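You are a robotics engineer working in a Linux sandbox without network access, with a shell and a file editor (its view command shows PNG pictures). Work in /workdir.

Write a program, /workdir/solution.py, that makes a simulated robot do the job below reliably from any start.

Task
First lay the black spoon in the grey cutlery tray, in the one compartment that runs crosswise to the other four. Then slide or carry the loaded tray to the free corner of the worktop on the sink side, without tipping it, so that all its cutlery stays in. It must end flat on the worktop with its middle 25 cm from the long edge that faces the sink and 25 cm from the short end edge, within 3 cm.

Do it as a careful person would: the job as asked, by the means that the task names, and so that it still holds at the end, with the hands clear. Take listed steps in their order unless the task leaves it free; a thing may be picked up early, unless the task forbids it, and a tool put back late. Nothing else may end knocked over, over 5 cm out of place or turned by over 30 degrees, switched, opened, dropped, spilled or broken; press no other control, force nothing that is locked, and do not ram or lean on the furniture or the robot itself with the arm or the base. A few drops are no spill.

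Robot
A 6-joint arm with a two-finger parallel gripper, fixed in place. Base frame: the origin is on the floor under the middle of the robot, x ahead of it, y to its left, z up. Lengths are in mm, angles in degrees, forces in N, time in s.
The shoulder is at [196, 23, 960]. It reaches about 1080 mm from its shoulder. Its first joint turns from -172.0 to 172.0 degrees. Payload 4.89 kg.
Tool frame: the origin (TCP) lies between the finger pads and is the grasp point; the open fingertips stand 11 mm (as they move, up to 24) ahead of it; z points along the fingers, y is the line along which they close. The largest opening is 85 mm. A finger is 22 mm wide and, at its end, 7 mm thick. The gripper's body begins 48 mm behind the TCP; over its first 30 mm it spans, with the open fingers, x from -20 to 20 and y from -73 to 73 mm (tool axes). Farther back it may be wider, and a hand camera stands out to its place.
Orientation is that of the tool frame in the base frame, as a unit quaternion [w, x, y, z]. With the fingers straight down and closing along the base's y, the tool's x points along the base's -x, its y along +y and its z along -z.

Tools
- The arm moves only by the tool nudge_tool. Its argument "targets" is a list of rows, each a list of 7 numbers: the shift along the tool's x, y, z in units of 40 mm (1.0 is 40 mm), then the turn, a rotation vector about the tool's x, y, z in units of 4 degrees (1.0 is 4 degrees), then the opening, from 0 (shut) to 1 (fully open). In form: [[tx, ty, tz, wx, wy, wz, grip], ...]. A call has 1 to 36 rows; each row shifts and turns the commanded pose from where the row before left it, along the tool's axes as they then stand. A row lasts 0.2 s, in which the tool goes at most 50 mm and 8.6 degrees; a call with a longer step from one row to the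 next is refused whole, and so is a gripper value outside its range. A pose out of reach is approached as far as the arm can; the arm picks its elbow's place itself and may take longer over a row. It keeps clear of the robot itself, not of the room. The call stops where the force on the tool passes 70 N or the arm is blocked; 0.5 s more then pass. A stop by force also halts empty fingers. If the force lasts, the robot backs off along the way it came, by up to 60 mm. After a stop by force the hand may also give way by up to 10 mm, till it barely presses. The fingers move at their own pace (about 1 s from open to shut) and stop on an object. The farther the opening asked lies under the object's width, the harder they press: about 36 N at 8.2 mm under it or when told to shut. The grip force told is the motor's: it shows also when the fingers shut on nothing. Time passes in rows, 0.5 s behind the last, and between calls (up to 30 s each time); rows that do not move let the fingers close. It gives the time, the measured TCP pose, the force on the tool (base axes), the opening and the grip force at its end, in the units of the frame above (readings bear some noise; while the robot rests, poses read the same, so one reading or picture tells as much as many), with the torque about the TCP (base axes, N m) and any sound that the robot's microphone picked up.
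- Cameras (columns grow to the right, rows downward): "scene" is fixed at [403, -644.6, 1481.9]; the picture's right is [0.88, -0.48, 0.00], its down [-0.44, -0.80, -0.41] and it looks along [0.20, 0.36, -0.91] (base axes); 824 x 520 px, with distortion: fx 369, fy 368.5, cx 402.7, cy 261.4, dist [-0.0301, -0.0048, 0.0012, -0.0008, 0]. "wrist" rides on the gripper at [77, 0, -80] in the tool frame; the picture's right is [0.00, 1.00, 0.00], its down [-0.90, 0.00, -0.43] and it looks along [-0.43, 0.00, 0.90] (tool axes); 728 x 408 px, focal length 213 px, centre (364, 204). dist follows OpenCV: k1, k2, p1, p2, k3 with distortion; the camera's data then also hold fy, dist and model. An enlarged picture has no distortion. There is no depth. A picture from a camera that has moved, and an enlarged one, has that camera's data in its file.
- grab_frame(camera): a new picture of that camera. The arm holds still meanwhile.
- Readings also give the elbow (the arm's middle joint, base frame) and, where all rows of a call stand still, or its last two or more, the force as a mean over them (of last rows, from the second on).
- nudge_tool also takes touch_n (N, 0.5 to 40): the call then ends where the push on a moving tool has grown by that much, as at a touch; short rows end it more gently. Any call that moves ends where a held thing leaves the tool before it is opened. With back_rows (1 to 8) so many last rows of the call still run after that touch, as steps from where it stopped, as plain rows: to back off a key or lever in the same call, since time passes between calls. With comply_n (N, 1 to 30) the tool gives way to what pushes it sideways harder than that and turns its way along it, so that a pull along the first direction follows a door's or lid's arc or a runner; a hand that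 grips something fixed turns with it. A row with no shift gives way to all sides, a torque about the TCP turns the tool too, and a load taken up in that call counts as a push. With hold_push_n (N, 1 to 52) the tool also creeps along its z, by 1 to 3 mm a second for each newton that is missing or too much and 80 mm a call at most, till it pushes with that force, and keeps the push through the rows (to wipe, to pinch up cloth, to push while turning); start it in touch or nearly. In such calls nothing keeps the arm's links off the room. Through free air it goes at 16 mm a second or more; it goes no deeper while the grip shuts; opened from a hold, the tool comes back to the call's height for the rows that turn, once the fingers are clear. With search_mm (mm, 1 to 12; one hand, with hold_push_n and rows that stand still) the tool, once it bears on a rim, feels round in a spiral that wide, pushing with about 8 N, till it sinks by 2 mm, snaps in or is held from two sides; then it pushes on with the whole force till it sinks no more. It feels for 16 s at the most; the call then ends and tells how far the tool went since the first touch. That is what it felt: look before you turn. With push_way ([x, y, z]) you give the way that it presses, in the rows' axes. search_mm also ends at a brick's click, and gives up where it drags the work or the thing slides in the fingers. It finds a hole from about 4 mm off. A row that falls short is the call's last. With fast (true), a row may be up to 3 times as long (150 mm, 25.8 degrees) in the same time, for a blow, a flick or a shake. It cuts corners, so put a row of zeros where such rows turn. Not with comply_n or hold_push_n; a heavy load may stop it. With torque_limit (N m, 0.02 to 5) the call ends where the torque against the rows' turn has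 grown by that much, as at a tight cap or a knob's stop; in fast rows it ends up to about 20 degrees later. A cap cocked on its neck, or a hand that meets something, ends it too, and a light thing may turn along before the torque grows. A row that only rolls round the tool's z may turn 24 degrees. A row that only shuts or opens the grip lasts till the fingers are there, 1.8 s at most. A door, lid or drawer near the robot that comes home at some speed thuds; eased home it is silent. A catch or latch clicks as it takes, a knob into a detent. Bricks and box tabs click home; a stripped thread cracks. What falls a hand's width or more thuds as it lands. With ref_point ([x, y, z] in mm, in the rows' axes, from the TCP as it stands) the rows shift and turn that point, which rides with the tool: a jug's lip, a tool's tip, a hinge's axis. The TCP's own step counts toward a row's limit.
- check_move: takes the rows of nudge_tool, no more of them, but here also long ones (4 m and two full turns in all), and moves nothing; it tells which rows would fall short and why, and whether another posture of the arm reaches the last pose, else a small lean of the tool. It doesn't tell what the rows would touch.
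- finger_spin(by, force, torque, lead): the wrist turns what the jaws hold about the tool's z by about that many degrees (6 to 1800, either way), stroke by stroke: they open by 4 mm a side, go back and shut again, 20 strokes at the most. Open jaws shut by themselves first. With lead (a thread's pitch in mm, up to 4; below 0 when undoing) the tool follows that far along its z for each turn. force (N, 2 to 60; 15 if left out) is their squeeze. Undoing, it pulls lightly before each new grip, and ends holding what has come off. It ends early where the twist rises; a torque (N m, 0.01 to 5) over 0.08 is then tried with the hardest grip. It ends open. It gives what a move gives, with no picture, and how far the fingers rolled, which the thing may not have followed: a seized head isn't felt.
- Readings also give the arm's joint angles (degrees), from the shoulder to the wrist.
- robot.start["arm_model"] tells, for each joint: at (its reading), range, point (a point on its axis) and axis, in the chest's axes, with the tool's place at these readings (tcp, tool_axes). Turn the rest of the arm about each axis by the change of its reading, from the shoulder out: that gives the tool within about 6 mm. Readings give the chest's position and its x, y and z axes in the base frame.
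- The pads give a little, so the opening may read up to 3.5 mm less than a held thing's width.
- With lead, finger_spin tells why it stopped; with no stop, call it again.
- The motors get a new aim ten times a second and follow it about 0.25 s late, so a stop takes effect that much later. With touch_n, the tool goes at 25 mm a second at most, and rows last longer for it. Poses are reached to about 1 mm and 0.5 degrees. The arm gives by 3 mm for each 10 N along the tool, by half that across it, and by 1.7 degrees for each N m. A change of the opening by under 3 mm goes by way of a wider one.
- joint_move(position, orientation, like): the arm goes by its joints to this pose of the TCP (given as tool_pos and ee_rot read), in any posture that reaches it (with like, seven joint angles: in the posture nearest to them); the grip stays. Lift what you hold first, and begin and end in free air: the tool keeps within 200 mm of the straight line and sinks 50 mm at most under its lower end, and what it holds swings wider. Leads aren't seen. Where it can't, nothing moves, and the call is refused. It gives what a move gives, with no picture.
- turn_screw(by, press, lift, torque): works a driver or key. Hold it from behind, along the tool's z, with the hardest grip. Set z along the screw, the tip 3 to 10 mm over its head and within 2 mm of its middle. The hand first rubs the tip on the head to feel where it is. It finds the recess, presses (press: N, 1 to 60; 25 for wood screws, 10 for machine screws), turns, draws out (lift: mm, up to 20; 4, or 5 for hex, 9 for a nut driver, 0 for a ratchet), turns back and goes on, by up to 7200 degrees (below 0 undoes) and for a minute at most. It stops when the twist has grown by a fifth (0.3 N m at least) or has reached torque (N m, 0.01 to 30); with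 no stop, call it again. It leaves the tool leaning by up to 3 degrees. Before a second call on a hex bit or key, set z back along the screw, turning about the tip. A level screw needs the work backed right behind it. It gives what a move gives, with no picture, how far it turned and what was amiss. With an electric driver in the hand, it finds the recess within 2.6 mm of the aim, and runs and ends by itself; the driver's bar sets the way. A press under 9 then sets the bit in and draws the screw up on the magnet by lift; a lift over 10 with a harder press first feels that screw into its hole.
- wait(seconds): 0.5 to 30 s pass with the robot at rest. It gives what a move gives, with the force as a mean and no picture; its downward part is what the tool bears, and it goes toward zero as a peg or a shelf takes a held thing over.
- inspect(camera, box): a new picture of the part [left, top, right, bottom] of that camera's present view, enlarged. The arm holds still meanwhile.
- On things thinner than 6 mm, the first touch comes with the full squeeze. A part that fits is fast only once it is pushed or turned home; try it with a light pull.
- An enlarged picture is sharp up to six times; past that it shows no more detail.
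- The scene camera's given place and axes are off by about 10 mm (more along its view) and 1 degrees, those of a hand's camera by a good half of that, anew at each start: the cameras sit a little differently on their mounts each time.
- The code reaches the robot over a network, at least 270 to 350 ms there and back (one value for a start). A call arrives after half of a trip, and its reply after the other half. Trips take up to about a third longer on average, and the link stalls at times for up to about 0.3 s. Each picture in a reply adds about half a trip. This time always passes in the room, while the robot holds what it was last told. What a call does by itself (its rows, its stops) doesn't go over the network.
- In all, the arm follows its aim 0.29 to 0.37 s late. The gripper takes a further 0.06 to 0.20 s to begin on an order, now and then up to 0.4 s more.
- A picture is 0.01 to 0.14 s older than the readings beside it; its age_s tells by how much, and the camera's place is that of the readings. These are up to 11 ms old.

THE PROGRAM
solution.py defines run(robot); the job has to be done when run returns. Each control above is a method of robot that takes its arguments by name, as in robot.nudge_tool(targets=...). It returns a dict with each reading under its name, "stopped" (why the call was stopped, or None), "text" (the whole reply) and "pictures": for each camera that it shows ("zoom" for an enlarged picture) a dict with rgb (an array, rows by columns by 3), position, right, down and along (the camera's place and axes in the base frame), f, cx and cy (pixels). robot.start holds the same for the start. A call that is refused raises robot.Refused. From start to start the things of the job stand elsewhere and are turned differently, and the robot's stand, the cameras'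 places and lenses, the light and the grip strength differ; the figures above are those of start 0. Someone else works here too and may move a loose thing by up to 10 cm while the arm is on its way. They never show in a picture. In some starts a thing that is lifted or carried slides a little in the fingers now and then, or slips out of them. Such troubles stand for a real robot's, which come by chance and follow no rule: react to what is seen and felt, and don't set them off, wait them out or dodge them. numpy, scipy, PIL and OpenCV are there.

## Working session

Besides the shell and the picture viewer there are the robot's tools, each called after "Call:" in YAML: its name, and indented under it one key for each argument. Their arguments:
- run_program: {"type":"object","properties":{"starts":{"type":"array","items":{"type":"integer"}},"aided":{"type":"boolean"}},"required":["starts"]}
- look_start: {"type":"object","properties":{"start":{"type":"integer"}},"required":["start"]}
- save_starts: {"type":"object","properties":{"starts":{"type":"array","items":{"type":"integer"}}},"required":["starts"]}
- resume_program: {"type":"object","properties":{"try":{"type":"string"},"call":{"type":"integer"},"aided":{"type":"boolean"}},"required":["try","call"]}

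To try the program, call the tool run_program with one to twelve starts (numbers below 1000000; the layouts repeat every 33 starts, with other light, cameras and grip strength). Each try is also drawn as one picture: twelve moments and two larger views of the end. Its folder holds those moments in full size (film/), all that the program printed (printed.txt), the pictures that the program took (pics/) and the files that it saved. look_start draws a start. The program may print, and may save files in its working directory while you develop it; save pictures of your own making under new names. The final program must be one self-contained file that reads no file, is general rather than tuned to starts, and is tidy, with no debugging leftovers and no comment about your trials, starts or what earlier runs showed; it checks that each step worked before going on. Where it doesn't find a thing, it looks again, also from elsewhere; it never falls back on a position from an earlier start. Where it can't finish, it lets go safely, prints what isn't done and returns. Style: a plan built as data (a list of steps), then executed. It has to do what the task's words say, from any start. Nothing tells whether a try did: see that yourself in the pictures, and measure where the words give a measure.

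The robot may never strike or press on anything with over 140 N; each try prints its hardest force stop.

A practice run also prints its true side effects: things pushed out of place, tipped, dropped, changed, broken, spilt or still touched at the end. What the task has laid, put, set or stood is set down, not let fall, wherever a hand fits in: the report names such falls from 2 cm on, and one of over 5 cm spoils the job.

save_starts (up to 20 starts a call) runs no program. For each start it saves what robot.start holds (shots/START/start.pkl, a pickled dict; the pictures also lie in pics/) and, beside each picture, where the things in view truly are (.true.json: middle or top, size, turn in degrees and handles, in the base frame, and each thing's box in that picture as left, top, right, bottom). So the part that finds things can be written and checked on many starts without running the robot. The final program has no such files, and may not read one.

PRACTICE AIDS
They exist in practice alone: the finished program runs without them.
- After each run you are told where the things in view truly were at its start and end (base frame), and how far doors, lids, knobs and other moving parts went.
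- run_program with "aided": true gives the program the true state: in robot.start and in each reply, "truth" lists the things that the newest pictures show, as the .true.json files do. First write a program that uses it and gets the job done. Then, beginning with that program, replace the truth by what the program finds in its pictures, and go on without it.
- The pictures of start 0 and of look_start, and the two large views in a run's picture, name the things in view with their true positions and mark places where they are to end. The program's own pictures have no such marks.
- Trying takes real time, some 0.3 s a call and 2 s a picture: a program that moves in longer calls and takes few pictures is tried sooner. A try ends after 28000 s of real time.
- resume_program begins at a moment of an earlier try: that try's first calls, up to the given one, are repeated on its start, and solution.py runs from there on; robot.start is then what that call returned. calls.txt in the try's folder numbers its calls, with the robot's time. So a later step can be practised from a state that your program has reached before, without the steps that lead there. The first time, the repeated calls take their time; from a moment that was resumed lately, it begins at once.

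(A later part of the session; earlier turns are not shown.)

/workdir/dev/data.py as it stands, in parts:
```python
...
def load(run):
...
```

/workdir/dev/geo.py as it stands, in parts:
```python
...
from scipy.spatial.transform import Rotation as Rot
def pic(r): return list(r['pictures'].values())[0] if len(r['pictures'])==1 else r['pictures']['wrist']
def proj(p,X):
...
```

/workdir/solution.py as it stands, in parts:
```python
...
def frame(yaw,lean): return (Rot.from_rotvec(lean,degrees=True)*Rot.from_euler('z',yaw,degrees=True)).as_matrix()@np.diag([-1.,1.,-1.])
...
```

```bash
cd /workdir; cat > dev/p1_head.py <<'E'
"""Lay the black spoon in the cutlery tray, then slide the tray to the worktop's free corner.

Everything is found with the hand camera, by fitting the known outlines of the tray, the spoon
and the worktop's corner to its pictures. The robot stands in the aisle on the sink side, with
the worktop's free end to its left. Lengths are in mm, angles in degrees, forces in N.
"""
import copy
import itertools
from collections import Counter
from contextlib import suppress
from dataclasses import dataclass
from typing import Callable, Optional

import cv2
import numpy as np
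from numpy.linalg import norm
from scipy.ndimage import gaussian_filter1d, maximum_filter
from scipy.optimize import least_squares
from scipy.spatial.transform import Rotation

UP = np.array([0.0, 0.0, 1.0])

# The goal, from the worktop's corner: x runs in from the long edge, y out over the end edge.
GOAL = np.array([250.0, -250.0, 0.0])
GOAL_TOLERANCE = 12.0

# The tray, from the middle of its underside; the crosswise compartment lies toward -y.
TRAY_HALF = np.array([145.0, 180.0])
RIM_WIDTH, WALL_WIDTH, RIM_HEIGHT = 7.5, 11.0, 50.0
DIVIDERS_X, CROSS_DIVIDER_Y, DIVIDER_HEIGHT = (0.0, -68.0, 68.0), -105.5, 47.0
FLOOR_HEIGHT, CUTLERY_HEIGHT = 4.0, 26.0
COMPARTMENT = np.array([0.0, -139.0, FLOOR_HEIGHT])

# The spoon, from the surface under its middle; the bowl lies toward +x.
BOWL = np.array([73.5, 0.0, 11.0])
BOWL_RADII = np.array([27.5, 20.0])
HANDLE_X = (-101.0, -90.0, -70.0, -50.0, -30.0, -10.0, 10.0, 30.0, 46.0)
HANDLE_Z = (2.0, 3.0, 6.0, 10.0, 14.0, 17.5, 19.5, 16.0, 11.0)
HANDLE_HALF_WIDTH = (3.0, 5.3, 5.3, 4.6, 3.8, 3.2, 2.7, 2.6, 3.5)

# The arm and its hand.
SHOULDER = np.array([60.0, 0.0, 960.0])  # on the first joint's axis
WRIST_SIDE, WRIST_LINK, HAND_LENGTH = 134.0, 100.0, 242.0
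LONGEST_STRETCH = 800.0  # shoulder to wrist, with the elbow still a little bent
WRIST_RANGE = 160.0
DOWNWARD = np.diag([-1.0, 1.0, -1.0])
FULL_OPENING, RELEASE_OPENING = 85.0, 16.0
FINGERTIP = np.array([0.0, 0.0, 24.0])
FINGER_OUT = (0.0, 7.0, 11.0, 18.0, 32.0, 60.0)  # a finger's outer side: so far from its pad ...
FINGER_UP = (0.0, 0.0, 34.0, 40.0, 43.0, 68.0)  # ... it is so far behind the tip
CAMERA = np.array([77.0, 0.0, -80.0])
SIGHT = np.array([-0.12, 0.0, 0.99])  # the middle of what the camera sees past the fingers
FREE_ROWS = 220  # picture rows that the fingers never cover
MOUNT_SLACK = np.array([5.0, 5.0, 5.0, 0.5, 0.5, 0.5])

# How the hand moves: mm a row, and the lift that takes it and its load over the tray's rim.
TRAVEL, CARRY, CREEP = 45.0, 30.0, 4.0
LIFT = 70.0 * UP

# Where to look. The worktop's height only aims the first look; it is then felt.
USUAL_WORKTOP_HEIGHT = 900.0
CORNER_SPOTS = ((520.0, 240.0), (620.0, 240.0), (520.0, 400.0), (420.0, 100.0), (620.0, 60.0))
TRAY_SPOTS = ((280.0, -650.0), (160.0, -750.0), (400.0, -650.0), (250.0, -300.0), (250.0, -1000.0))
SPOON_SPOTS = ((170.0, -330.0), (340.0, -330.0), (250.0, 0.0), (80.0, -150.0), (170.0, -600.0),
               (340.0, -600.0), (420.0, 0.0), (250.0, 300.0))  # from the edge, and from the tray


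class Setback(Exception):
    """A step did not work out."""


# ---------------------------------------------------------------- geometry

def turn(order, *angles):
    return Rotation.from_euler(order, angles, degrees=True).as_matrix().reshape(3, 3)


def twist(rotation_vector):
    return Rotation.from_rotvec(rotation_vector, degrees=True).as_matrix()


def heading(vector):
    return np.degrees(np.arctan2(vector[1], vector[0]))


def nearest(angle, reference, period=360.0):
    return angle - period * round((angle - reference) / period)


def unit(vectors):
    return vectors / norm(vectors, axis=-1, keepdims=True)


@dataclass(frozen=True)
class Pose:
    """A frame: its origin, and its axes as the columns of a matrix."""
    origin: np.ndarray
    axes: np.ndarray

    @classmethod
    def level(cls, origin, yaw):
        return cls(np.asarray(origin, float), turn("z", yaw))

    @property
    def yaw(self):
        return heading(self.axes[:, 0])

    def world(self, points):
        return self.origin + np.asarray(points) @ self.axes.T

    def local(self, points):
        return (np.asarray(points) - self.origin) @ self.axes

    def shifted(self, by):
        return Pose(self.origin + by, self.axes)

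    def flat_at(self, height):
        return Pose.level([*self.origin[:2], height], self.yaw)

    def carrying(self, inner):
        """The pose in the base frame of a frame given in this one."""
        return Pose(self.world(inner.origin), self.axes @ inner.axes)


E
cat > dev/p2_vision.py <<'E'
# ---------------------------------------------------------------- seeing

class View:
    """A picture of the hand camera, with layers that hardly depend on the light."""

    def __init__(self, picture, mount):
        self.picture = picture
        rgb = cv2.GaussianBlur(picture["rgb"].astype(np.float32), (0, 0), 0.6) + 8.0
        grey, log = rgb.mean(axis=2), np.log(rgb)
        light, blue = log.mean(axis=2), log[..., 2] - log[..., 0]
        self.layers = {"light": light, "dark": -grey / cv2.GaussianBlur(grey, (0, 0), 12.0),
                       "worktop": 3.0 * blue, "tray": light - 3.0 * blue}
        self.told = Pose(np.asarray(picture["position"], float),
                         np.column_stack([picture[k] for k in ("right", "down", "along")]))
        self.camera = self.mounted(mount).camera

    def mounted(self, mount):
        """The same view, with the camera shifted and turned on its mount."""
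        view = copy.copy(self)
        view.camera = self.told.carrying(Pose(mount[:3], twist(mount[3:])))
        return view

    def project(self, points):
        rays = self.camera.local(points)
        centre = np.array([self.picture["cx"], self.picture["cy"]]) - 0.5
        return self.picture["f"] * rays[..., :2] / np.maximum(rays[..., 2:], 1e-3) + centre

    def sample(self, layer, points):
        """The layer's values where these points show; NaN where they are out of sight."""
        pixels = np.clip(self.project(points), -9.0, 9999.0).astype(np.float32)
        values = cv2.remap(self.layers[layer][:FREE_ROWS], pixels.reshape(-1, *pixels.shape[-2:]),
                           None, cv2.INTER_LINEAR, borderValue=np.nan)
        return values.reshape(pixels.shape[:-1])

    def plan_grid(self, height, yaw, cell, radius):
        """A level square grid of points under the camera, at that height."""
        ticks = np.arange(-radius, radius + cell / 2, cell)
        x, y = np.meshgrid(ticks, ticks, indexing="ij")
        under = Pose.level([*self.camera.origin[:2], height], yaw)
        return under.world(np.dstack([x, y, np.zeros_like(x)]))


@dataclass(frozen=True)
class Outline:
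    """Short pieces of edge on a thing; across each, the layer falls along the normal."""
    layer: str
    points: np.ndarray
    normals: np.ndarray
    piece: float
    least_fall: float
    far_side_only: bool  # a piece shows only where its normal points away from the camera


def straight_edges(layer, lines, piece=45.0):
    """An outline of lines (axis of the normal, its sign, place, from, to, height)."""
    points, normals = [], []
    for axis, sign, place, start, end, height in lines:
        count = round((end - start) / piece)
        for along in start + (np.arange(count) + 0.5) * (end - start) / count:
            points.append([along, place, height] if axis else [place, along, height])
            normals.append(sign * np.eye(3)[axis])
    return Outline(layer, np.array(points), np.array(normals), piece, 0.04, True)


def tray_outline():
    rim, divider, half_thick = RIM_HEIGHT - 3.0, DIVIDER_HEIGHT - 2.5, 1.9  # edges are rounded
    lines = []
    for sign in (-1, 1):
        for axis in (0, 1):
            side = TRAY_HALF[1 - axis] - 18.0
            lines.append((axis, sign, sign * TRAY_HALF[axis], -side, side, rim))
            lines.append((axis, -sign, sign * (TRAY_HALF[axis] - RIM_WIDTH), -side, side, rim))
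        lines += [(0, sign, x + sign * half_thick, -103.0, 165.0, divider) for x in DIVIDERS_X]
        lines.append((1, sign, CROSS_DIVIDER_Y + sign * half_thick, -135.0, 135.0, divider))
    return straight_edges("tray", lines)


def corner_outline():
    lines = [(0, -1, 0.0, -400.0, -40.0, -3.0), (1, 1, 0.0, 40.0, 400.0, -3.0)]
    return straight_edges("worktop", lines)


def handle_points(x):
    x = np.asarray(x, float)
    return np.stack([x, np.zeros_like(x), np.interp(x, HANDLE_X, HANDLE_Z)], axis=-1)


def spoon_outline():
    x = np.arange(-88.0, 40.0, 11.0)
    across = np.interp(x, HANDLE_X, HANDLE_HALF_WIDTH)[:, None] * [0.0, 1.0, 0.0]
    around = np.radians(np.arange(-150.0, 151.0, 20.0))
    circle = np.column_stack([np.cos(around), np.sin(around), np.zeros_like(around)])
    points = [handle_points(x) + across, handle_points(x) - across,
              BOWL + circle * [*BOWL_RADII, 0.0], handle_points(HANDLE_X[:1])]
    normals = [unit(across), -unit(across), unit(circle / [*BOWL_RADII, 1.0]), [[-1.0, 0.0, 0.0]]]
    return Outline("dark", np.vstack(points), np.vstack(normals), 6.0, 0.06, False)


TRAY, CORNER, SPOON = tray_outline(), corner_outline(), spoon_outline()


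@dataclass(frozen=True)
class Edges:
    """The pieces of an outline that are in sight in one view, and the edges found near them."""
    points: np.ndarray
    pixels: np.ndarray
    normals: np.ndarray  # in the picture
    scale: np.ndarray  # pixels per mm across the edge
    found: np.ndarray

    def misfit(self, view, pose):
        return np.sum((view.project(pose.world(self.points)) - self.pixels) * self.normals, axis=1)


def find_edges(view, outline, pose, reach):
    """Look for each piece's edge, up to `reach` either way from where the pose puts it."""
    points, normals = pose.world(outline.points), outline.normals @ pose.axes.T
    tangents = np.cross(pose.axes[:, 2], normals)
    offsets = np.arange(-reach - 2.0, reach + 2.1, 0.5)
    along = np.linspace(-0.45, 0.45, 13) * outline.piece
    patches = (points[:, None, None] + normals[:, None, None] * offsets[:, None, None]
               + tangents[:, None, None] * along[:, None])
    profiles = view.sample(outline.layer, patches).mean(axis=2)

    pixels = view.project(points)
    across = unit(view.project(points + tangents) - pixels + 1e-9) @ [[0.0, 1.0], [-1.0, 0.0]]
    scale = np.abs(np.sum((view.project(points + normals) - pixels) * across, axis=1))
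    seen = np.isfinite(profiles).all(axis=1) & (scale > 0.22)
    if outline.far_side_only:
        seen &= np.sum((points - view.camera.origin) * normals, axis=1) > 0.0

    fall = -2.0 * gaussian_filter1d(profiles[seen], 1.2, axis=1, order=1, mode="nearest")
    peak = np.argmax((fall * np.exp(-0.5 * (offsets / reach) ** 2))[:, 1:-1], axis=1) + 1
    before, top, after = (fall[np.arange(len(peak)), peak + k] for k in (-1, 0, 1))
    curve = np.minimum(before - 2.0 * top + after, -1e-6)
    offset = offsets[peak] + 0.5 * np.clip(0.5 * (before - after) / curve, -1.0, 1.0)
    return Edges(outline.points[seen], view.project(points[seen] + normals[seen] * offset[:, None]),
                 across[seen], scale[seen], top / scale[seen] > outline.least_fall)


@dataclass(frozen=True)
class Fit:
    pose: Pose
    mount: Optional[np.ndarray]
    seen: int  # pieces of the outline in sight
    match: float  # the share of them that lie on an edge, in the worst view

    @property
    def score(self):
        return self.seen * (2.0 * self.match - 1.0)

    def good(self, seen, match):
        return self.seen >= seen and self.match >= match


def fit(views, outline, guess, slack, reaches=(9.0, 5.0, 3.0), mount=None):
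    """Fit the outline's pose to the views, and with `mount` the camera's mount as well.

    The slack says how far x, y, z, yaw and pitch may be expected to stray from the guess.
    """
    slack = np.concatenate([slack, MOUNT_SLACK * (mount is not None)])
    free = slack > 0.0

    def unpack(amounts):
        change = np.zeros(len(slack))
        change[free] = amounts * slack[free]
        pose = Pose(guess.origin + change[:3], guess.axes @ turn("ZY", *change[3:5]))
        if mount is None:
            return pose, None, views
        return pose, mount + change[5:], [view.mounted(mount + change[5:]) for view in views]

    def residuals(amounts, edges):
        pose, _, posed = unpack(amounts)
        misfits = [e.misfit(view, pose)[e.found] for e, view in zip(edges, posed)]
        return np.concatenate([*misfits, 0.4 * amounts])

    amounts = np.zeros(free.sum())
    for reach in reaches:
        pose, _, posed = unpack(amounts)
        edges = [find_edges(view, outline, pose, reach) for view in posed]
        amounts = least_squares(residuals, amounts, args=(edges,), loss="cauchy",
                                f_scale=reach / 5.0, max_nfev=15).x

    pose, new_mount, posed = unpack(amounts)
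    edges = [find_edges(view, outline, pose, 5.0) for view in posed]
    hits = [e.found & (np.abs(e.misfit(view, pose)) < np.maximum(1.3, 2.2 * e.scale))
            for e, view in zip(edges, posed)]
    match = min(hit.mean() if len(hit) else 0.0 for hit in hits)
    return Fit(pose, new_mount, sum(map(len, hits)), match)


def strongest_peaks(image, spacing, count):
    peaks = map(tuple, np.argwhere((image == maximum_filter(image, spacing)) & (image > 0.0)))
    return sorted(peaks, key=lambda peak: -image[peak])[:count]


def straight_guesses(view, outline, height, yaws):
    """The level poses at that height where an outline of straight edges shows best."""
    cell, radius, margin = 4.0, 560.0, 110
    size = int(2 * radius / cell) + 1
    ticks = np.arange(size) - size // 2
    guesses = []
    for yaw in yaws:
        grid = view.plan_grid(height + outline.points[:, 2].mean(), yaw, cell, radius)
        plan = view.sample(outline.layer, grid)
        falls = {}
        for axis in (0, 1):
            away = np.expand_dims(np.sign(ticks), 1 - axis).astype(np.float32)
            fall = np.tanh(np.nan_to_num(-np.gradient(plan, axis=axis) * away) / 0.08)
            fall = cv2.blur(fall, (11, 1) if axis == 0 else (1, 11))
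            fall = cv2.dilate(fall, np.ones((2, 1) if axis == 0 else (1, 2)))
            for sign in (-1, 1):
                falls[axis, sign] = np.pad(fall * (away == sign), margin)
        score = np.zeros((size, size), np.float32)
        for point, normal in zip(outline.points, outline.normals):
            axis = int(abs(normal[1]))
            i, j = np.round(point[:2] / cell).astype(int) + margin
            score += falls[axis, int(normal[axis])][i:i + size, j:j + size]
        guesses += [(score[peak], Pose.level([*grid[peak][:2], height], yaw))
                    for peak in strongest_peaks(score, 5, 5)]
    return [pose for _, pose in sorted(guesses, key=lambda guess: -guess[0])[:14]]


def locate(view, outline, height, yaws, height_slack, expected):
    """Fit an outline of straight edges: where it is expected, or else wherever it shows best."""
    slack = [30.0, 30.0, height_slack, 5.0, 0.0]
    fits = [fit([view], outline, expected.flat_at(height), slack)] if expected else []
    if not (fits and fits[0].good(12, 0.88)):
        fits += [fit([view], outline, guess, slack)
                 for guess in straight_guesses(view, outline, height, yaws)]
    return max(fits, key=lambda found: found.score, default=Fit(expected, None, 0, 0.0))


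def spoon_guesses(view, height):
    """Level poses at that height where a dark bowl has a dark line running from it."""
    cell = 3.0
    grid = view.plan_grid(height + BOWL[2], 0.0, cell, 600.0)
    plan = -view.sample("light", grid)
    inside = cv2.blur(np.nan_to_num(plan, nan=-9.0), (7, 7))
    outside = cv2.blur(np.nan_to_num(plan, nan=0.0), (3, 3))
    ring = [np.roll(outside, np.round(turn("z", a)[:2, 0] * 36.0 / cell).astype(int), (0, 1))
            for a in range(0, 360, 30)]
    blobs = inside - np.sort(ring, axis=0)[-4] - 0.25

    line = handle_points(np.arange(-85.0, 36.0, 8.0)) - BOWL
    strip = line[:, None] + np.array([-11.0, -2.0, 0.0, 2.0, 11.0])[:, None] * [0.0, 1.0, 0.0]
    yaws = np.arange(0.0, 360.0, 2.0)
    strips = np.array([strip @ turn("z", yaw).T for yaw in yaws])
    guesses = []
    for peak in strongest_peaks(blobs, 13, 8):
        dark = -view.sample("light", grid[peak] + strips)
        ridge = dark[..., 1:4].max(axis=-1) - np.maximum(dark[..., 0], dark[..., 4])
        score = np.clip(np.nan_to_num(ridge), -0.2, 0.6).mean(axis=1)
        if score.max() > 0.08:
            bowl = Pose.level(grid[peak], yaws[np.argmax(score)])
            guesses.append(Pose(bowl.world(-BOWL), bowl.axes))
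    return guesses


def spoon_contrast(view, pose):
    """How much darker than its surroundings a spoon there is, along most of its outline."""
    depth = np.where(SPOON.points[:, :1] > HANDLE_X[-1], 5.0, np.abs(SPOON.points[:, 1:2]))
    inside, outside = (view.sample("light", pose.world(SPOON.points + SPOON.normals * out))
                       for out in (-depth, 6.0))
    steps = (outside - inside)[np.isfinite(outside - inside)]
    return np.percentile(steps, 25) if len(steps) else 0.0


def sight_spoon(view, height):
    """The black spoon's pose, taken as lying level at that height; None if it does not show."""
    fits = [fit([view], SPOON, guess, [15.0, 15.0, 0.0, 8.0, 0.0])
            for guess in spoon_guesses(view, height)]
    fits = [f for f in fits if f.good(25, 0.65) and spoon_contrast(view, f.pose) > 0.42]
    return max(fits, key=lambda found: found.score).pose if fits else None


E
cat > dev/p3_arm.py <<'E'
# ---------------------------------------------------------------- moving

def bearing(tool):
    """The first joint's angle for this pose of the tool."""
    wrist = tool.world(-HAND_LENGTH * UP) - SHOULDER
    return heading(wrist) - np.degrees(np.arcsin(min(1.0, WRIST_SIDE / norm(wrist[:2]))))


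def tool_axes(yaw, lean):
    """Fingers down, turned by the yaw, then leant by a level rotation vector."""
    return twist(lean) @ turn("z", yaw) @ DOWNWARD


def attitude(tool):
    """The tool's yaw, counted the way that the last joint can turn, and its lean."""
    axis = np.cross(-UP, tool.axes[:, 2])
    lean = axis * np.degrees(np.arcsin(min(1.0, norm(axis)))) / max(norm(axis), 1e-9)
    return nearest(heading(-twist(-lean) @ tool.axes[:, 0]), bearing(tool)), lean


def in_reach(tool):
    side = turn("z", bearing(tool))[:, 1]
    link = unit(np.cross(tool.axes[:, 2], side))
    wrist = tool.world(-HAND_LENGTH * UP) - WRIST_SIDE * side - WRIST_LINK * link
    return (norm(wrist - SHOULDER) < LONGEST_STRETCH
            and abs(attitude(tool)[0] - bearing(tool)) < WRIST_RANGE)


def aim(point, target, yaw, lean=np.zeros(3)):
    """A pose that puts a point of the tool at the target, leant outward as far as reach needs."""
    outward = np.cross(unit((target - SHOULDER) * [1.0, 1.0, 0.0]), UP)
    for extra, flip in itertools.product(range(0, 50, 2), (0.0, 180.0)):
        axes = tool_axes(yaw + flip, lean + extra * outward)
        tool = Pose(target - axes @ point, axes)
        if in_reach(tool):
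            return tool
    raise Setback("the place is out of reach")


class Hand:
    """The gripper, moved along straight lines in the base frame."""

    def __init__(self, robot):
        self.robot, self.readings, self.opening = robot, robot.start, FULL_OPENING

    @property
    def pose(self):
        w, x, y, z = self.readings["ee_rot"]
        return Pose(np.array(self.readings["tool_pos"], float),
                    Rotation.from_quat([x, y, z, w]).as_matrix())

    @property
    def tip(self):
        return self.pose.world(FINGERTIP)

    @property
    def holding(self):
        return self.opening == 0.0 and self.readings["width"] > 1.2

    def send(self, steps, **options):
        rows = [[*map(float, step), self.opening / FULL_OPENING] for step in steps]
        self.readings = self.robot.nudge_tool(targets=rows, **options)
        return self.readings["stopped"]

    def fingers(self, opening):
        self.opening = opening
        self.send(np.zeros((3, 6)))

    def pinch(self, thing):
        self.fingers(0.0)
        if not self.holding or self.readings["width"] > 11.0:
            raise Setback(f"the fingers shut to {self.readings['width']} mm, not on the {thing}")

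    def move(self, goal, pace=TRAVEL, touch=None):
        """Go straight to the goal; with `touch`, stop at that force. Tells the way left to go."""
        start = self.pose
        (yaw, lean), (goal_yaw, goal_lean) = attitude(start), attitude(goal)
        shift = goal.origin - start.origin
        swing = abs(goal_yaw - yaw) + norm(goal_lean - lean)
        count = int(max(norm(shift), 5.5 * swing) / pace) + 1
        axes = [tool_axes(yaw + part * (goal_yaw - yaw), lean + part * (goal_lean - lean))
                for part in np.linspace(0.0, 1.0, count + 1)]
        steps = [[*(shift / count) @ a / 40.0,
                  *Rotation.from_matrix(a.T @ b).as_rotvec(degrees=True) / 4.0]
                 for a, b in zip(axes, axes[1:])] + [np.zeros(6)] * 2
        options = {"touch_n": touch} if touch else {}
        for part in np.array_split(steps, len(steps) // 36 + 1):
            stopped = self.send(part, **options)
            if stopped:
                break
        left = norm(goal.origin - self.pose.origin)
        if stopped and "as much as was asked" not in stopped:
            raise Setback(stopped)
        if not stopped and left > 15.0:
            raise Setback(f"the arm fell {left:.0f} mm short")
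        return left

    def settle_at(self, goal, pace=TRAVEL):
        if self.move(goal, pace) > 0.7:
            self.move(goal, pace)

    def rise_to(self, height):
        if self.tip[2] < height - 5.0:
            self.move(self.pose.shifted((height - self.tip[2]) * UP), CARRY / 2.0)


# ---------------------------------------------------------------- choosing a grip

def hand_underside(opening):
    """Points on the lower sides of the fingers and of the camera, in the tool's frame."""
    x, side, out = (grid.ravel() for grid in np.meshgrid((-11.0, 0.0, 11.0), (-1, 1), range(61)))
    behind = np.interp(out, FINGER_OUT, FINGER_UP)
    fingers = FINGERTIP + np.column_stack([x, side * (opening / 2.0 + out), -behind])
    camera = CAMERA + list(itertools.product(range(-15, 16, 10), range(-20, 21, 5), [10]))
    return np.vstack([fingers, camera])


def inside_tray(points):
    """How far points in the tray's frame lie inside its outer rim; below 0 outside."""
    return np.min(TRAY_HALF - np.abs(points[..., :2]), axis=-1)


def headroom(tool, opening, tray, margin=2.5):
    """How much lower the hand could go before it meets the tray or the worktop."""
    points = tray.local(tool.world(hand_underside(opening)))
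    x, y, z = points.T
    inside, lengthwise = inside_tray(points), y > CROSS_DIVIDER_Y
    from_divider = np.where(lengthwise, np.abs(x[:, None] - DIVIDERS_X).min(axis=1), np.inf)
    from_divider = np.minimum(from_divider, np.abs(y - CROSS_DIVIDER_Y))
    heights = np.select(
        [inside < -margin, inside < WALL_WIDTH + margin, from_divider < 2.0 + margin, lengthwise],
        [0.0, RIM_HEIGHT + 2.0, DIVIDER_HEIGHT + 2.0, CUTLERY_HEIGHT], FLOOR_HEIGHT)
    return np.min(z - heights)


@dataclass(frozen=True)
class Grasp:
    """A way to take the spoon by its handle."""
    along: float
    tip_height: float
    opening: float
    pitch: float = 0.0
    roll: float = 0.0
    flip: float = 0.0

    def cost(self, wanted):
        return (0.3 * abs(self.along - wanted.along) + abs(self.tip_height - wanted.tip_height)
                + 0.3 * abs(self.opening - wanted.opening) + 0.02 * self.pitch ** 2
                + 0.1 * self.roll ** 2)

    def on(self, spoon, held=False):
        """The tool's pose on the spoon. Once held, the handle lies square to the pads."""
        axes = turn("XYZ", 0.0 if held else self.roll, self.pitch, self.flip) @ DOWNWARD
        handle = handle_points(self.along)
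        depth = handle[2] - self.tip_height
        return spoon.carrying(Pose(handle + axes @ (depth * UP - FINGERTIP), axes))

    def laying(self, tray):
        """The tool's poses in reach that lay the spoon in the compartment, with room to open."""
        for yaw in (0.0, 180.0):
            tool = self.on(tray.carrying(Pose.level(COMPARTMENT, yaw)), held=True)
            short = max(0.0, -headroom(tool, RELEASE_OPENING, tray))
            if short < 16.0 and in_reach(tool.shifted(LIFT)):
                yield tool.shifted(short * UP)


GRASPS = [Grasp(*way) for way in itertools.product(
    (5.0, -10.0, 20.0, -25.0), (8.0, 12.0, 4.0, 1.0), (30.0, 20.0), range(-36, 37, 6),
    (0.0, -5.0, 5.0, -10.0, 10.0, -17.0, 17.0, -25.0, 25.0), (0.0, 180.0))]
WANTED_GRASPS = (Grasp(5.0, 8.0, 30.0), Grasp(5.0, 1.0, 30.0), Grasp(-25.0, 4.0, 20.0),
                 Grasp(20.0, 1.0, 20.0))  # each new attempt takes the next one


E
cat > dev/p4_job.py <<'E'
# ---------------------------------------------------------------- what is known

class Job:
    """The hand, and what it has found out so far."""

    def __init__(self, robot):
        self.robot, self.hand = robot, Hand(robot)
        self.mount = np.zeros(6)
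        self.level = USUAL_WORKTOP_HEIGHT
        self.corner = self.tray = self.spoon = None
        self.grasp, self.attempts = None, 0
        self.taken_from = None  # the tool's pose where the spoon in it was lifted

    def view(self):
        return View(self.robot.grab_frame(camera="wrist")["pictures"]["wrist"], self.mount)

    def look(self, spot, distance, yaw, above=0.0):
        target = np.array([spot[0], spot[1], self.level + above])
        self.hand.move(aim(CAMERA + distance * SIGHT, target, yaw))
        return self.view()

    def confirm(self, outline, pose, thing):
        """The thing's pose as it shows from here, provided that it has stayed where it was."""
        found = fit([self.view()], outline, pose, [3.0, 3.0, 0.0, 1.5, 0.0], (6.0, 4.0, 3.0))
        if not found.good(6, 0.6) or norm(found.pose.origin - pose.origin) > 9.0:
            raise Setback(f"the {thing} does not show where it was")
        return found.pose

    def rise(self):
        self.hand.rise_to(self.level + LIFT[2] + 5.0)

    def spoon_in_compartment(self):
        points = self.tray.local(self.spoon.world(SPOON.points))
        return bool(np.all((inside_tray(points) > 0.0) & (points[:, 1] < CROSS_DIVIDER_Y + 4.0)
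                           & (points[:, 2] < RIM_HEIGHT - 10.0)))


# ---------------------------------------------------------------- the steps

def find_corner(job, height_slack=0.0):
    spots = [job.corner.world([170.0, -110.0, 0.0])] if job.corner else []
    for spot in [*spots, *CORNER_SPOTS]:
        view = job.look(spot, 460.0, 90.0)
        found = locate(view, CORNER, job.level, range(-30, 31, 3), height_slack, job.corner)
        if found.good(12, 0.85):
            job.corner = found.pose
            return
    raise Setback("no corner shows")


def feel_worktop(job):
    """Touch the bare worktop near the corner with the fingertips."""
    hand = job.hand
    hand.fingers(0.0)
    above = aim(FINGERTIP, job.corner.world([130.0, -120.0, 60.0]), 0.0)
    hand.move(above)
    if hand.move(above.shifted(-120.0 * UP), CREEP, touch=3.0) < 3.0:
        raise Setback("the fingertips met nothing")
    job.level = hand.tip[2]
    job.rise()


def find_tray(job):
    spots = [job.tray.origin] if job.tray else []
    for spot in spots + [job.corner.world([x, y, 0.0]) for x, y in TRAY_SPOTS]:
        expected = job.tray
        for _ in range(2):
            view = job.look(spot, 400.0, 0.0, RIM_HEIGHT)
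            found = locate(view, TRAY, job.level, range(0, 360, 3), 8.0, expected)
            if not found.good(20, 0.6):
                break
            if found.good(35, 0.7) and norm((found.pose.origin - spot)[:2]) < 50.0:
                job.tray = found.pose.flat_at(job.level)
                return
            expected, spot = found.pose, found.pose.origin
    raise Setback("no tray shows")


def calibrate(job):
    """Work out how the camera sits on its mount, from views of the tray from several sides."""
    views = [job.look(job.tray.origin, distance, yaw, RIM_HEIGHT)
             for distance, yaw in ((400.0, 0.0), (400.0, -100.0), (220.0, 0.0), (400.0, 80.0))]
    found = fit(views, TRAY, job.tray, [20.0, 20.0, 0.0, 3.0, 0.0], (14.0, 9.0, 5.0, 3.0), job.mount)
    if not found.good(100, 0.7):
        raise Setback("the views of the tray do not agree")
    job.mount, job.tray = found.mount, found.pose


def measure_spoon(job, rough):
    """The spoon's pose from two close views, which also tell whether it lies on something."""
    side = rough.axes[:, 1] * (1.0 if rough.local(job.tray.origin)[1] < 0.0 else -1.0)
    yaw = nearest(rough.yaw, heading(rough.origin), 180.0)
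    views = [job.look(rough.origin + offset * side, 300.0, yaw) for offset in (65.0, 0.0)]
    guesses = [sight_spoon(views[1], job.level + height) for height in (0.0, 22.0, 45.0)]
    fits = [fit(views, SPOON, guess, [15.0, 15.0, 15.0, 5.0, 10.0]) for guess in guesses if guess]
    found = max(fits, key=lambda found: found.score, default=None)
    if not found or not found.good(50, 0.6):
        return None
    surface = job.level + FLOOR_HEIGHT * (inside_tray(job.tray.local(found.pose.origin)) > 0.0)
    if found.pose.origin[2] > surface + 10.0:
        return found.pose
    return fit(views, SPOON, found.pose.flat_at(surface), [15.0, 15.0, 0.0, 5.0, 0.0]).pose


def find_spoon(job):
    beside_tray = job.corner.local(job.tray.origin)[1]
    spots = [job.spoon.origin] if job.spoon else []
    for spot in spots + [job.corner.world([x, beside_tray + y, 0.0]) for x, y in SPOON_SPOTS]:
        with suppress(Setback):
            rough = sight_spoon(job.look(spot, 400.0, 0.0), job.level)
            spoon = rough and measure_spoon(job, rough)
            if spoon:
                job.spoon = spoon
                return
    raise Setback("no black spoon shows")


def spoon_is_against_tray(job):
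    """Whether the spoon lies on the worktop with no room for a finger between it and the tray."""
    middle = job.tray.local(job.spoon.origin)
    return middle[2] < 1.0 and -32.0 < inside_tray(middle) < 5.0


def draw_spoon_clear(job):
    """Set the shut fingertips into the spoon's bowl and draw it away from the tray."""
    hand = job.hand
    middle = job.tray.local(job.spoon.origin)
    axis = np.argmax(np.abs(middle[:2]) - TRAY_HALF)
    away = job.tray.axes[:, axis] * np.sign(middle[axis])
    above = aim(FINGERTIP, job.spoon.world(BOWL) + LIFT, heading(-away), 15.0 * np.cross(UP, away))
    hand.fingers(0.0)
    hand.settle_at(above)
    if hand.move(above.shifted(-LIFT - BOWL[2] * UP), CREEP, touch=3.0) > 25.0:
        raise Setback("the fingertips met something above the spoon")
    hand.move(hand.pose.shifted(70.0 * away - 0.5 * UP), CREEP, touch=10.0)
    job.rise()
    find_spoon(job)
    if spoon_is_against_tray(job):
        raise Setback("the spoon still lies against the tray")


def choose_grasp(job):
    """Choose the best grip that has room and reach; a spoon that fell into place may stay there."""
    wanted = WANTED_GRASPS[job.attempts % len(WANTED_GRASPS)]
    in_place = job.spoon_in_compartment()

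    def cost(grasp):
        return grasp.cost(wanted) + abs(nearest(job.spoon.yaw + grasp.flip, 0.0)) / 180.0

    def feasible(grasp):
        tool = grasp.on(job.spoon)
        return (in_reach(tool.shifted(LIFT)) and headroom(tool, grasp.opening, job.tray) > 0.5
                and any(grasp.laying(job.tray)))

    job.grasp = None
    if not (in_place and job.attempts >= len(WANTED_GRASPS)):
        job.grasp = next(filter(feasible, sorted(GRASPS, key=cost)), None)
    if not (job.grasp or in_place):
        raise Setback("no grip on it has room and reach")


def has_grasp(job):
    return job.grasp is not None


def grip_spoon(job):
    hand = job.hand
    hand.fingers(job.grasp.opening)
    hand.move(job.grasp.on(job.spoon).shifted(LIFT))
    job.spoon = job.confirm(SPOON, job.spoon, "spoon")
    tool = job.grasp.on(job.spoon)
    hand.settle_at(tool.shifted(LIFT))
    job.attempts += 1
    if hand.move(tool, CREEP, touch=3.0) > 5.0:
        raise Setback("the fingers met something on the way down")
    job.confirm(SPOON, job.spoon, "spoon")
    hand.pinch("spoon")


def carry_spoon(job):
    """Lift the spoon and bring it alongside the compartment, still over the worktop."""
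    hand = job.hand
    job.taken_from = hand.pose
    hand.move(job.taken_from.shifted(LIFT), CARRY / 2.0)
    aside = -90.0 * job.tray.axes[:, 1]
    staging = laying_pose(job).shifted(LIFT + aside)
    if in_reach(staging) and not job.spoon_in_compartment():
        hand.move(staging, CARRY)
    if not hand.holding:
        raise Setback("the spoon is no longer in the hand")


def laying_pose(job):
    yaw, _ = attitude(job.hand.pose)
    tool = min(job.grasp.laying(job.tray), key=lambda t: abs(attitude(t)[0] - yaw), default=None)
    if not tool:
        raise Setback("the compartment is out of reach")
    return tool


def lay_spoon(job):
    hand = job.hand
    tool = laying_pose(job)
    hand.settle_at(tool.shifted(LIFT), CARRY)
    job.confirm(TRAY, job.tray, "tray")
    job.spoon = job.tray.carrying(Pose.level(COMPARTMENT, 0.0))
    if hand.move(tool, CREEP, touch=7.0) > 12.0:
        raise Setback("the spoon met something above the compartment's floor")
    hand.fingers(RELEASE_OPENING)
    job.taken_from = None
    job.rise()


def check_spoon(job):
    find_tray(job)
    find_spoon(job)
    if not job.spoon_in_compartment():
        raise Setback("it lies elsewhere")


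def tray_route(job):
    """The tray's poses on its way: square and at its distance from the long edge, then home."""
    yaw = nearest(job.corner.yaw, job.tray.yaw, 90.0)
    beside = job.corner.local(job.tray.origin)[1]
    return [Pose.level(job.corner.world([GOAL[0], y, 0.0]), yaw) for y in (beside, GOAL[1])]


def grip_tray(job):
    """Pinch a lengthwise divider from above, over the cutlery."""
    hand = job.hand
    height = DIVIDER_HEIGHT - 15.0 + FINGERTIP[2]
    grips = [Pose(np.array([x, y, height]), tool_axes(yaw, np.zeros(3)))
             for yaw in (90.0, -90.0) for y in (-10.0, 60.0) for x in DIVIDERS_X]
    grips = [grip for grip in grips if all(in_reach(tray.carrying(grip).shifted(0.8 * LIFT))
                                           for tray in [job.tray, *tray_route(job)])]
    if not grips:
        raise Setback("the tray is out of reach")
    hand.fingers(26.0)
    hand.move(job.tray.carrying(grips[0]).shifted(0.8 * LIFT))
    job.tray = job.confirm(TRAY, job.tray, "tray")
    tool = job.tray.carrying(grips[0])
    hand.settle_at(tool.shifted(0.8 * LIFT))
    if hand.move(tool, CREEP, touch=3.0) > 5.0:
        raise Setback("the fingers met something on the way down")
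    hand.pinch("divider")


def slide_tray(job):
    hand = job.hand
    grip = Pose(job.tray.local(hand.pose.origin), job.tray.axes.T @ hand.pose.axes)
    for tray in tray_route(job):
        if hand.move(tray.carrying(grip), CREEP, touch=14.0) > 10.0:
            raise Setback("something held the tray back")
        if not hand.holding:
            raise Setback("the tray is no longer in the hand")
        job.tray = tray
    hand.fingers(26.0)
    job.rise()


def check_tray(job):
    find_tray(job)
    place = job.corner.local(job.tray.origin)
    print(f"The tray's middle is {place[0]:.0f} mm from the long edge "
          f"and {-place[1]:.0f} mm from the end edge.")
    if norm((place - GOAL)[:2]) > GOAL_TOLERANCE:
        raise Setback("that is too far from its place")


def let_go(job):
    """Put a lifted spoon back where it was taken from, open the hand and lift it clear."""
    hand, failures = job.hand, (Setback, job.robot.Refused)
    if hand.holding and job.taken_from:
        with suppress(*failures):
            job.rise()
            hand.move(job.taken_from.shifted(LIFT), CARRY)
            hand.move(job.taken_from, CREEP, touch=4.0)
    job.taken_from = None
    with suppress(*failures):
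        if hand.holding:
            hand.fingers(max(RELEASE_OPENING, hand.readings["width"] + 8.0))
        job.rise()


# ---------------------------------------------------------------- the plan

@dataclass(frozen=True)
class Step:
    name: str
    action: Callable
    retry_from: Optional[str] = None  # the step to go back to after a setback; else this one
    tries: int = 3
    when: Callable = lambda job: True


PLAN = [
    Step("find the worktop's free corner", find_corner),
    Step("feel the worktop's height", feel_worktop, "find the worktop's free corner"),
    Step("find the tray", find_tray),
    Step("calibrate the hand camera", calibrate, "find the tray"),
    Step("measure the corner", find_corner),
    Step("measure the tray", find_tray),
    Step("find the spoon", find_spoon, "measure the tray"),
    Step("draw the spoon clear of the tray", draw_spoon_clear, "measure the tray", 4,
         when=spoon_is_against_tray),
    Step("choose a grip on the spoon", choose_grasp, "measure the tray"),
    Step("grip the spoon", grip_spoon, "measure the tray", 8, when=has_grasp),
    Step("carry the spoon to the tray", carry_spoon, "measure the tray", 8, when=has_grasp),
    Step("lay the spoon in the compartment", lay_spoon, "measure the tray", 6, when=has_grasp),
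    Step("see the spoon in the compartment", check_spoon, "measure the tray"),
    Step("look at the tray again", find_tray),
    Step("grip the tray", grip_tray, "look at the tray again", 5),
    Step("slide the tray to the corner", slide_tray, "look at the tray again", 5),
    Step("see the tray in its place", check_tray, "look at the tray again", 4),
    Step("see the spoon still in the compartment", check_spoon, "measure the tray", 2),
]


def run(robot):
    job, setbacks = Job(robot), Counter()
    names = [step.name for step in PLAN]
    index = 0
    while index < len(PLAN):
        step = PLAN[index]
        try:
            if step.when(job):
                step.action(job)
            index += 1
        except (Setback, robot.Refused) as reason:
            print(f"Could not {step.name}: {reason}")
            let_go(job)
            setbacks[step.name] += 1
            if setbacks[step.name] >= step.tries:
                print("Not done:", "; ".join(names[index:]))
                return
            index = names.index(step.retry_from or step.name)
    print("Done: the spoon lies in the crosswise compartment and the tray stands at the corner.")
E
cat > dev/tail.py <<'E'


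# ======== development tracing (not part of the final program)
import json as _json, time as _time, sys as _sys
np.set_printoptions(precision=1, suppress=True, linewidth=200)
_T = {}; _log = []; _jobs = []
def _tr(*a):
    with open('trace.txt', 'a') as f: print(*a, file=f)
_print = print
def print(*a, **k):
    _print(*a, **k); _tr('>>>', *a)
def _err(outline, pose):
    try:
        if outline is SPOON:
            t = _T['black spoon']; return np.r_[pose.origin - [*t['centre'][:2], t['foot_top_z'][0]], nearest(pose.yaw - t['yaw'], 0), t['tilt']]
        if outline is TRAY:
            t = _T['cutlery tray']; return np.r_[pose.origin - [*t['centre'][:2], 914], nearest(pose.yaw - t['yaw'] + 180, 0)]
        w = _T['peninsula worktop']['top']; return np.r_[pose.origin - [w[0] - 415, w[1] + 770, 914], pose.yaw]
    except KeyError:
        return np.r_[pose.origin, pose.yaw]
def _nm(o): return 'spoon' if o is SPOON else 'tray' if o is TRAY else 'corner'
def _view(self):
    r = self.robot.grab_frame(camera='wrist')
    for t in r.get('truth', []): _T[t['name']] = t
    f = _sys._getframe(1); names = []
    while f and f.f_code.co_name != 'run': names.append(f.f_code.co_name); f = f.f_back
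    _log.append(dict(name=[n for n in names if not n.startswith(('_', '<'))][-1], stack=names, truth=dict(_T), mount=list(self.mount), level=float(self.level), width=self.hand.readings['width']))
    _json.dump(_log, open('log.json', 'w'))
    return View(r['pictures']['wrist'], self.mount)
Job.view = _view
_fit = fit
def fit(views, outline, guess, slack, *a, **k):
    f = _fit(views, outline, guess, slack, *a, **k)
    caller = _sys._getframe(1).f_code.co_name
    if caller in ('confirm', 'calibrate', 'measure_spoon') or len(views) > 1:
        _tr('   #%d' % (len(_log) - 1), caller, _nm(outline), _err(outline, f.pose), f.seen, round(f.match, 2), 'shift', round(norm(f.pose.origin - guess.origin), 1), f.mount if f.mount is not None else '')
    return f
_locate = locate
def locate(view, outline, *a):
    f = _locate(view, outline, *a); _tr('   #%d' % (len(_log) - 1), 'locate', _nm(outline), f.pose and _err(outline, f.pose), f.seen, round(f.match, 2)); return f
_sight = sight_spoon
def sight_spoon(view, h):
    p = _sight(view, h)
    if _sys._getframe(1).f_code.co_name == 'find_spoon': _tr('   #%d' % (len(_log) - 1), 'sight', p and (_err(SPOON, p), round(float(spoon_contrast(view, p)), 2)))
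    return p
_move = Hand.move
def _mv(self, goal, pace=TRAVEL, touch=None):
    try:
        return _move(self, goal, pace, touch)
    finally:
        r = self.readings; e = self.pose.origin - goal.origin
        if touch or r['stopped'] or norm(e) > 6:
            _tr('   move', goal.origin, 'err', e, 'F', r['contact_force'], 'w', r['width'], 't', r['t'], (r['stopped'] or '')[:40])
Hand.move = _mv
def _wrap(step):
    def _act(job):
        _tr(step.name, 't', job.hand.readings['t'])
        step.action(job)
        if step.action is choose_grasp: _tr('   ', job.grasp)
        if step.action is feel_worktop: _tr('    level', job.level)
        if step.action in (grip_spoon, grip_tray): _tr('    width', job.hand.readings['width'])
    return Step(step.name, _act, step.retry_from, step.tries, step.when)
PLAN[:] = map(_wrap, PLAN)
E
cat > dev/build.sh <<'E'
#!/bin/bash
cd /workdir; cat dev/p1_head.py dev/p2_vision.py dev/p3_arm.py dev/p4_job.py > dev/core.py
cat dev/core.py "$@" > solution.py; python -c "import ast;ast.parse(open('solution.py').read())"; wc -l solution.py
E
chmod +x dev/build.sh; dev/build.sh dev/tail.py
cat > dev/t_plan.py <<'E'
import sys,time,pickle; sys.path.insert(0,'dev')
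from core import *
class R: start={}
for i,(e,n,t,s,y) in enumerate(pickle.load(open('dev/layouts.pkl','rb'))):
    j=Job(R); j.level=914; j.tray=Pose.level([*t,914],0); j.spoon=Pose.level([*s,914],y); t0=time.time()
    choose_grasp(j); g=j.grasp; tool=g.on(j.spoon)
    print(i,g,'yaw',round(attitude(tool)[0]),[(round(attitude(l)[0]),round(l.origin[2]-914-24,1),in_reach(l.shifted(LIFT+[0,-90,0]))) for l in g.laying(j.tray)],round(time.time()-t0,1))
E
python dev/t_plan.py | sed 's/np.True_/T/g; s/np.False_/F/g; s/np.float64//g; s/Grasp//'
```

```text
973 solution.py
0 (along=5.0, tip_height=8.0, opening=30.0, pitch=0, roll=0.0, flip=0.0) yaw 11 [(0, (12.0), T), (-180, (12.0), T)] 0.1
1 (along=5.0, tip_height=8.0, opening=30.0, pitch=0, roll=0.0, flip=0.0) yaw -46 [(0, (12.0), T), (-180, (12.0), T)] 0.1
2 (along=5.0, tip_height=8.0, opening=30.0, pitch=0, roll=0.0, flip=0.0) yaw 62 [(0, (12.0), T), (-180, (12.0), T)] 0.1
3 (along=5.0, tip_height=8.0, opening=30.0, pitch=0, roll=0.0, flip=0.0) yaw 48 [(0, (12.0), T), (-180, (12.0), T)] 0.1
4 (along=5.0, tip_height=8.0, opening=30.0, pitch=-24, roll=0.0, flip=0.0) yaw -6 [(0, (17.5), T), (-180, (17.5), F)] 0.3
5 (along=5.0, tip_height=8.0, opening=30.0, pitch=0, roll=0.0, flip=180.0) yaw -82 [(-180, (12.0), T), (0, (12.0), T)] 0.1
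6 (along=5.0, tip_height=8.0, opening=30.0, pitch=0, roll=0.0, flip=180.0) yaw -6 [(-180, (12.0), T), (0, (12.0), T)] 0.1
7 (along=5.0, tip_height=8.0, opening=30.0, pitch=-6, roll=-5.0, flip=0.0) yaw 14 [(0, (12.8), T), (-180, (12.8), T)] 0.1
8 (along=5.0, tip_height=8.0, opening=30.0, pitch=0, roll=-5.0, flip=0.0) yaw 53 [(0, (12.0), T), (-180, (12.0), T)] 0.1
9 (along=5.0, tip_height=8.0, opening=30.0, pitch=0, roll=0.0, flip=180.0) yaw 18 [(-180, (12.0), T), (0, (12.0), T)] 0.2
10 (along=5.0, tip_height=8.0, opening=30.0, pitch=0, roll=5.0, flip=180.0) yaw 20 [(-180, (12.0), F), (0, (12.0), F)] 0.2
11 (along=5.0, tip_height=8.0, opening=30.0, pitch=0, roll=0.0, flip=0.0) yaw -92 [(0, (12.0), T), (-180, (12.0), T)] 0.2
12 (along=5.0, tip_height=8.0, opening=30.0, pitch=0, roll=0.0, flip=0.0) yaw -49 [(0, (12.0), T), (-180, (12.0), T)] 0.2
13 (along=5.0, tip_height=8.0, opening=30.0, pitch=0, roll=0.0, flip=180.0) yaw -23 [(-180, (12.0), T), (0, (12.0), T)] 0.2
14 (along=5.0, tip_height=8.0, opening=30.0, pitch=0, roll=0.0, flip=0.0) yaw -71 [(0, (12.0), T), (-180, (12.0), T)] 0.2
15 (along=5.0, tip_height=8.0, opening=30.0, pitch=0, roll=0.0, flip=0.0) yaw -16 [(0, (12.0), F), (-180, (12.0), F)] 0.2
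16 (along=5.0, tip_height=8.0, opening=30.0, pitch=0, roll=0.0, flip=180.0) yaw 29 [(-180, (12.0), T), (0, (12.0), T)] 0.2
17 (along=20.0, tip_height=8.0, opening=30.0, pitch=30, roll=5.0, flip=180.0) yaw 8 [(0, (19.3), T)] 1.0
18 (along=5.0, tip_height=8.0, opening=30.0, pitch=0, roll=0.0, flip=0.0) yaw 42 [(0, (12.0), T), (-180, (12.0), T)] 0.1
19 (along=5.0, tip_height=8.0, opening=30.0, pitch=-30, roll=0.0, flip=0.0) yaw -21 [(0, (19.3), T)] 0.4
20 (along=5.0, tip_height=8.0, opening=30.0, pitch=0, roll=0.0, flip=0.0) yaw -17 [(0, (12.0), T), (-180, (12.0), T)] 0.1
21 (along=5.0, tip_height=8.0, opening=30.0, pitch=0, roll=0.0, flip=180.0) yaw -79 [(-180, (12.0), F), (0, (12.0), T)] 0.1
22 (along=5.0, tip_height=8.0, opening=30.0, pitch=30, roll=0.0, flip=180.0) yaw -85 [(0, (19.3), T)] 0.5
23 (along=5.0, tip_height=8.0, opening=30.0, pitch=0, roll=0.0, flip=180.0) yaw -61 [(-180, (12.0), T), (0, (12.0), T)] 0.1
24 (along=5.0, tip_height=8.0, opening=30.0, pitch=0, roll=0.0, flip=0.0) yaw -45 [(0, (12.0), T), (-180, (12.0), T)] 0.1
25 (along=5.0, tip_height=8.0, opening=30.0, pitch=0, roll=0.0, flip=180.0) yaw -17 [(-180, (12.0), T), (0, (12.0), T)] 0.1
26 (along=5.0, tip_height=8.0, opening=30.0, pitch=0, roll=0.0, flip=180.0) yaw 74 [(-180, (12.0), T), (0, (12.0), T)] 0.1
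27 (along=5.0, tip_height=8.0, opening=30.0, pitch=6, roll=0.0, flip=180.0) yaw -6 [(-180, (12.8), F), (0, (12.8), T)] 0.1
28 (along=5.0, tip_height=8.0, opening=30.0, pitch=0, roll=0.0, flip=180.0) yaw -47 [(-180, (12.0), T), (0, (12.0), T)] 0.1
29 (along=5.0, tip_height=8.0, opening=30.0, pitch=0, roll=0.0, flip=180.0) yaw -35 [(-180, (12.0), T), (0, (12.0), T)] 0.1
30 (along=5.0, tip_height=8.0, opening=30.0, pitch=0, roll=0.0, flip=180.0) yaw -57 [(-180, (12.0), T), (0, (12.0), T)] 0.1
31 (along=5.0, tip_height=8.0, opening=30.0, pitch=0, roll=0.0, flip=0.0) yaw -61 [(0, (12.0), T), (-180, (12.0), T)] 0.1
32 (along=5.0, tip_height=8.0, opening=30.0, pitch=6, roll=0.0, flip=0.0) yaw 66 [(0, (12.8), F), (-180, (12.8), T)] 0.1
```

```bash
cd /workdir; python - <<'E'
s=open('dev/p4_job.py').read()
a=s.index('def carry_spoon'); b=s.index('def check_spoon')
s=s[:a]+'''def laying_pose(job):
    yaw, _ = attitude(job.hand.pose)
    tool = min(job.grasp.laying(job.tray), key=lambda t: abs(attitude(t)[0] - yaw), default=None)
    if not tool:
        raise Setback("the compartment is out of reach")
    return tool


def carry_spoon(job):
    """Lift the spoon and bring it alongside the compartment, still over the worktop."""
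    hand = job.hand
    job.taken_from = hand.pose
    hand.move(job.taken_from.shifted(LIFT), CARRY / 2.0)
    if not job.spoon_in_compartment():
        above = laying_pose(job).shifted(LIFT)
        aside = [above.shifted(job.tray.axes @ [x, -90.0, 0.0]) for x in (0.0, -40.0, -80.0)]
        hand.move(next(filter(in_reach, aside), above), CARRY)
    job.tray = job.confirm(TRAY, job.tray, "tray")
    if not hand.holding:
        raise Setback("the spoon is no longer in the hand")


def lay_spoon(job):
    hand = job.hand
    tool = laying_pose(job)
    job.spoon = job.tray.carrying(Pose.level(COMPARTMENT, 0.0))
    hand.move(tool.shifted(LIFT), CARRY)
    if hand.move(tool, CREEP, touch=7.0) > 12.0:
        raise Setback("the spoon met something above the compartment's floor")
    hand.fingers(RELEASE_OPENING)
    job.taken_from = None
    job.rise()


'''+s[b:]
open('dev/p4_job.py','w').write(s)
s=open('dev/p1_head.py').read().replace('LONGEST_STRETCH = 800.0','LONGEST_STRETCH = 803.0')
open('dev/p1_head.py','w').write(s)
E
dev/build.sh dev/tail.py; wc -l dev/core.py
```

```text
973 solution.py
910 dev/core.py
```

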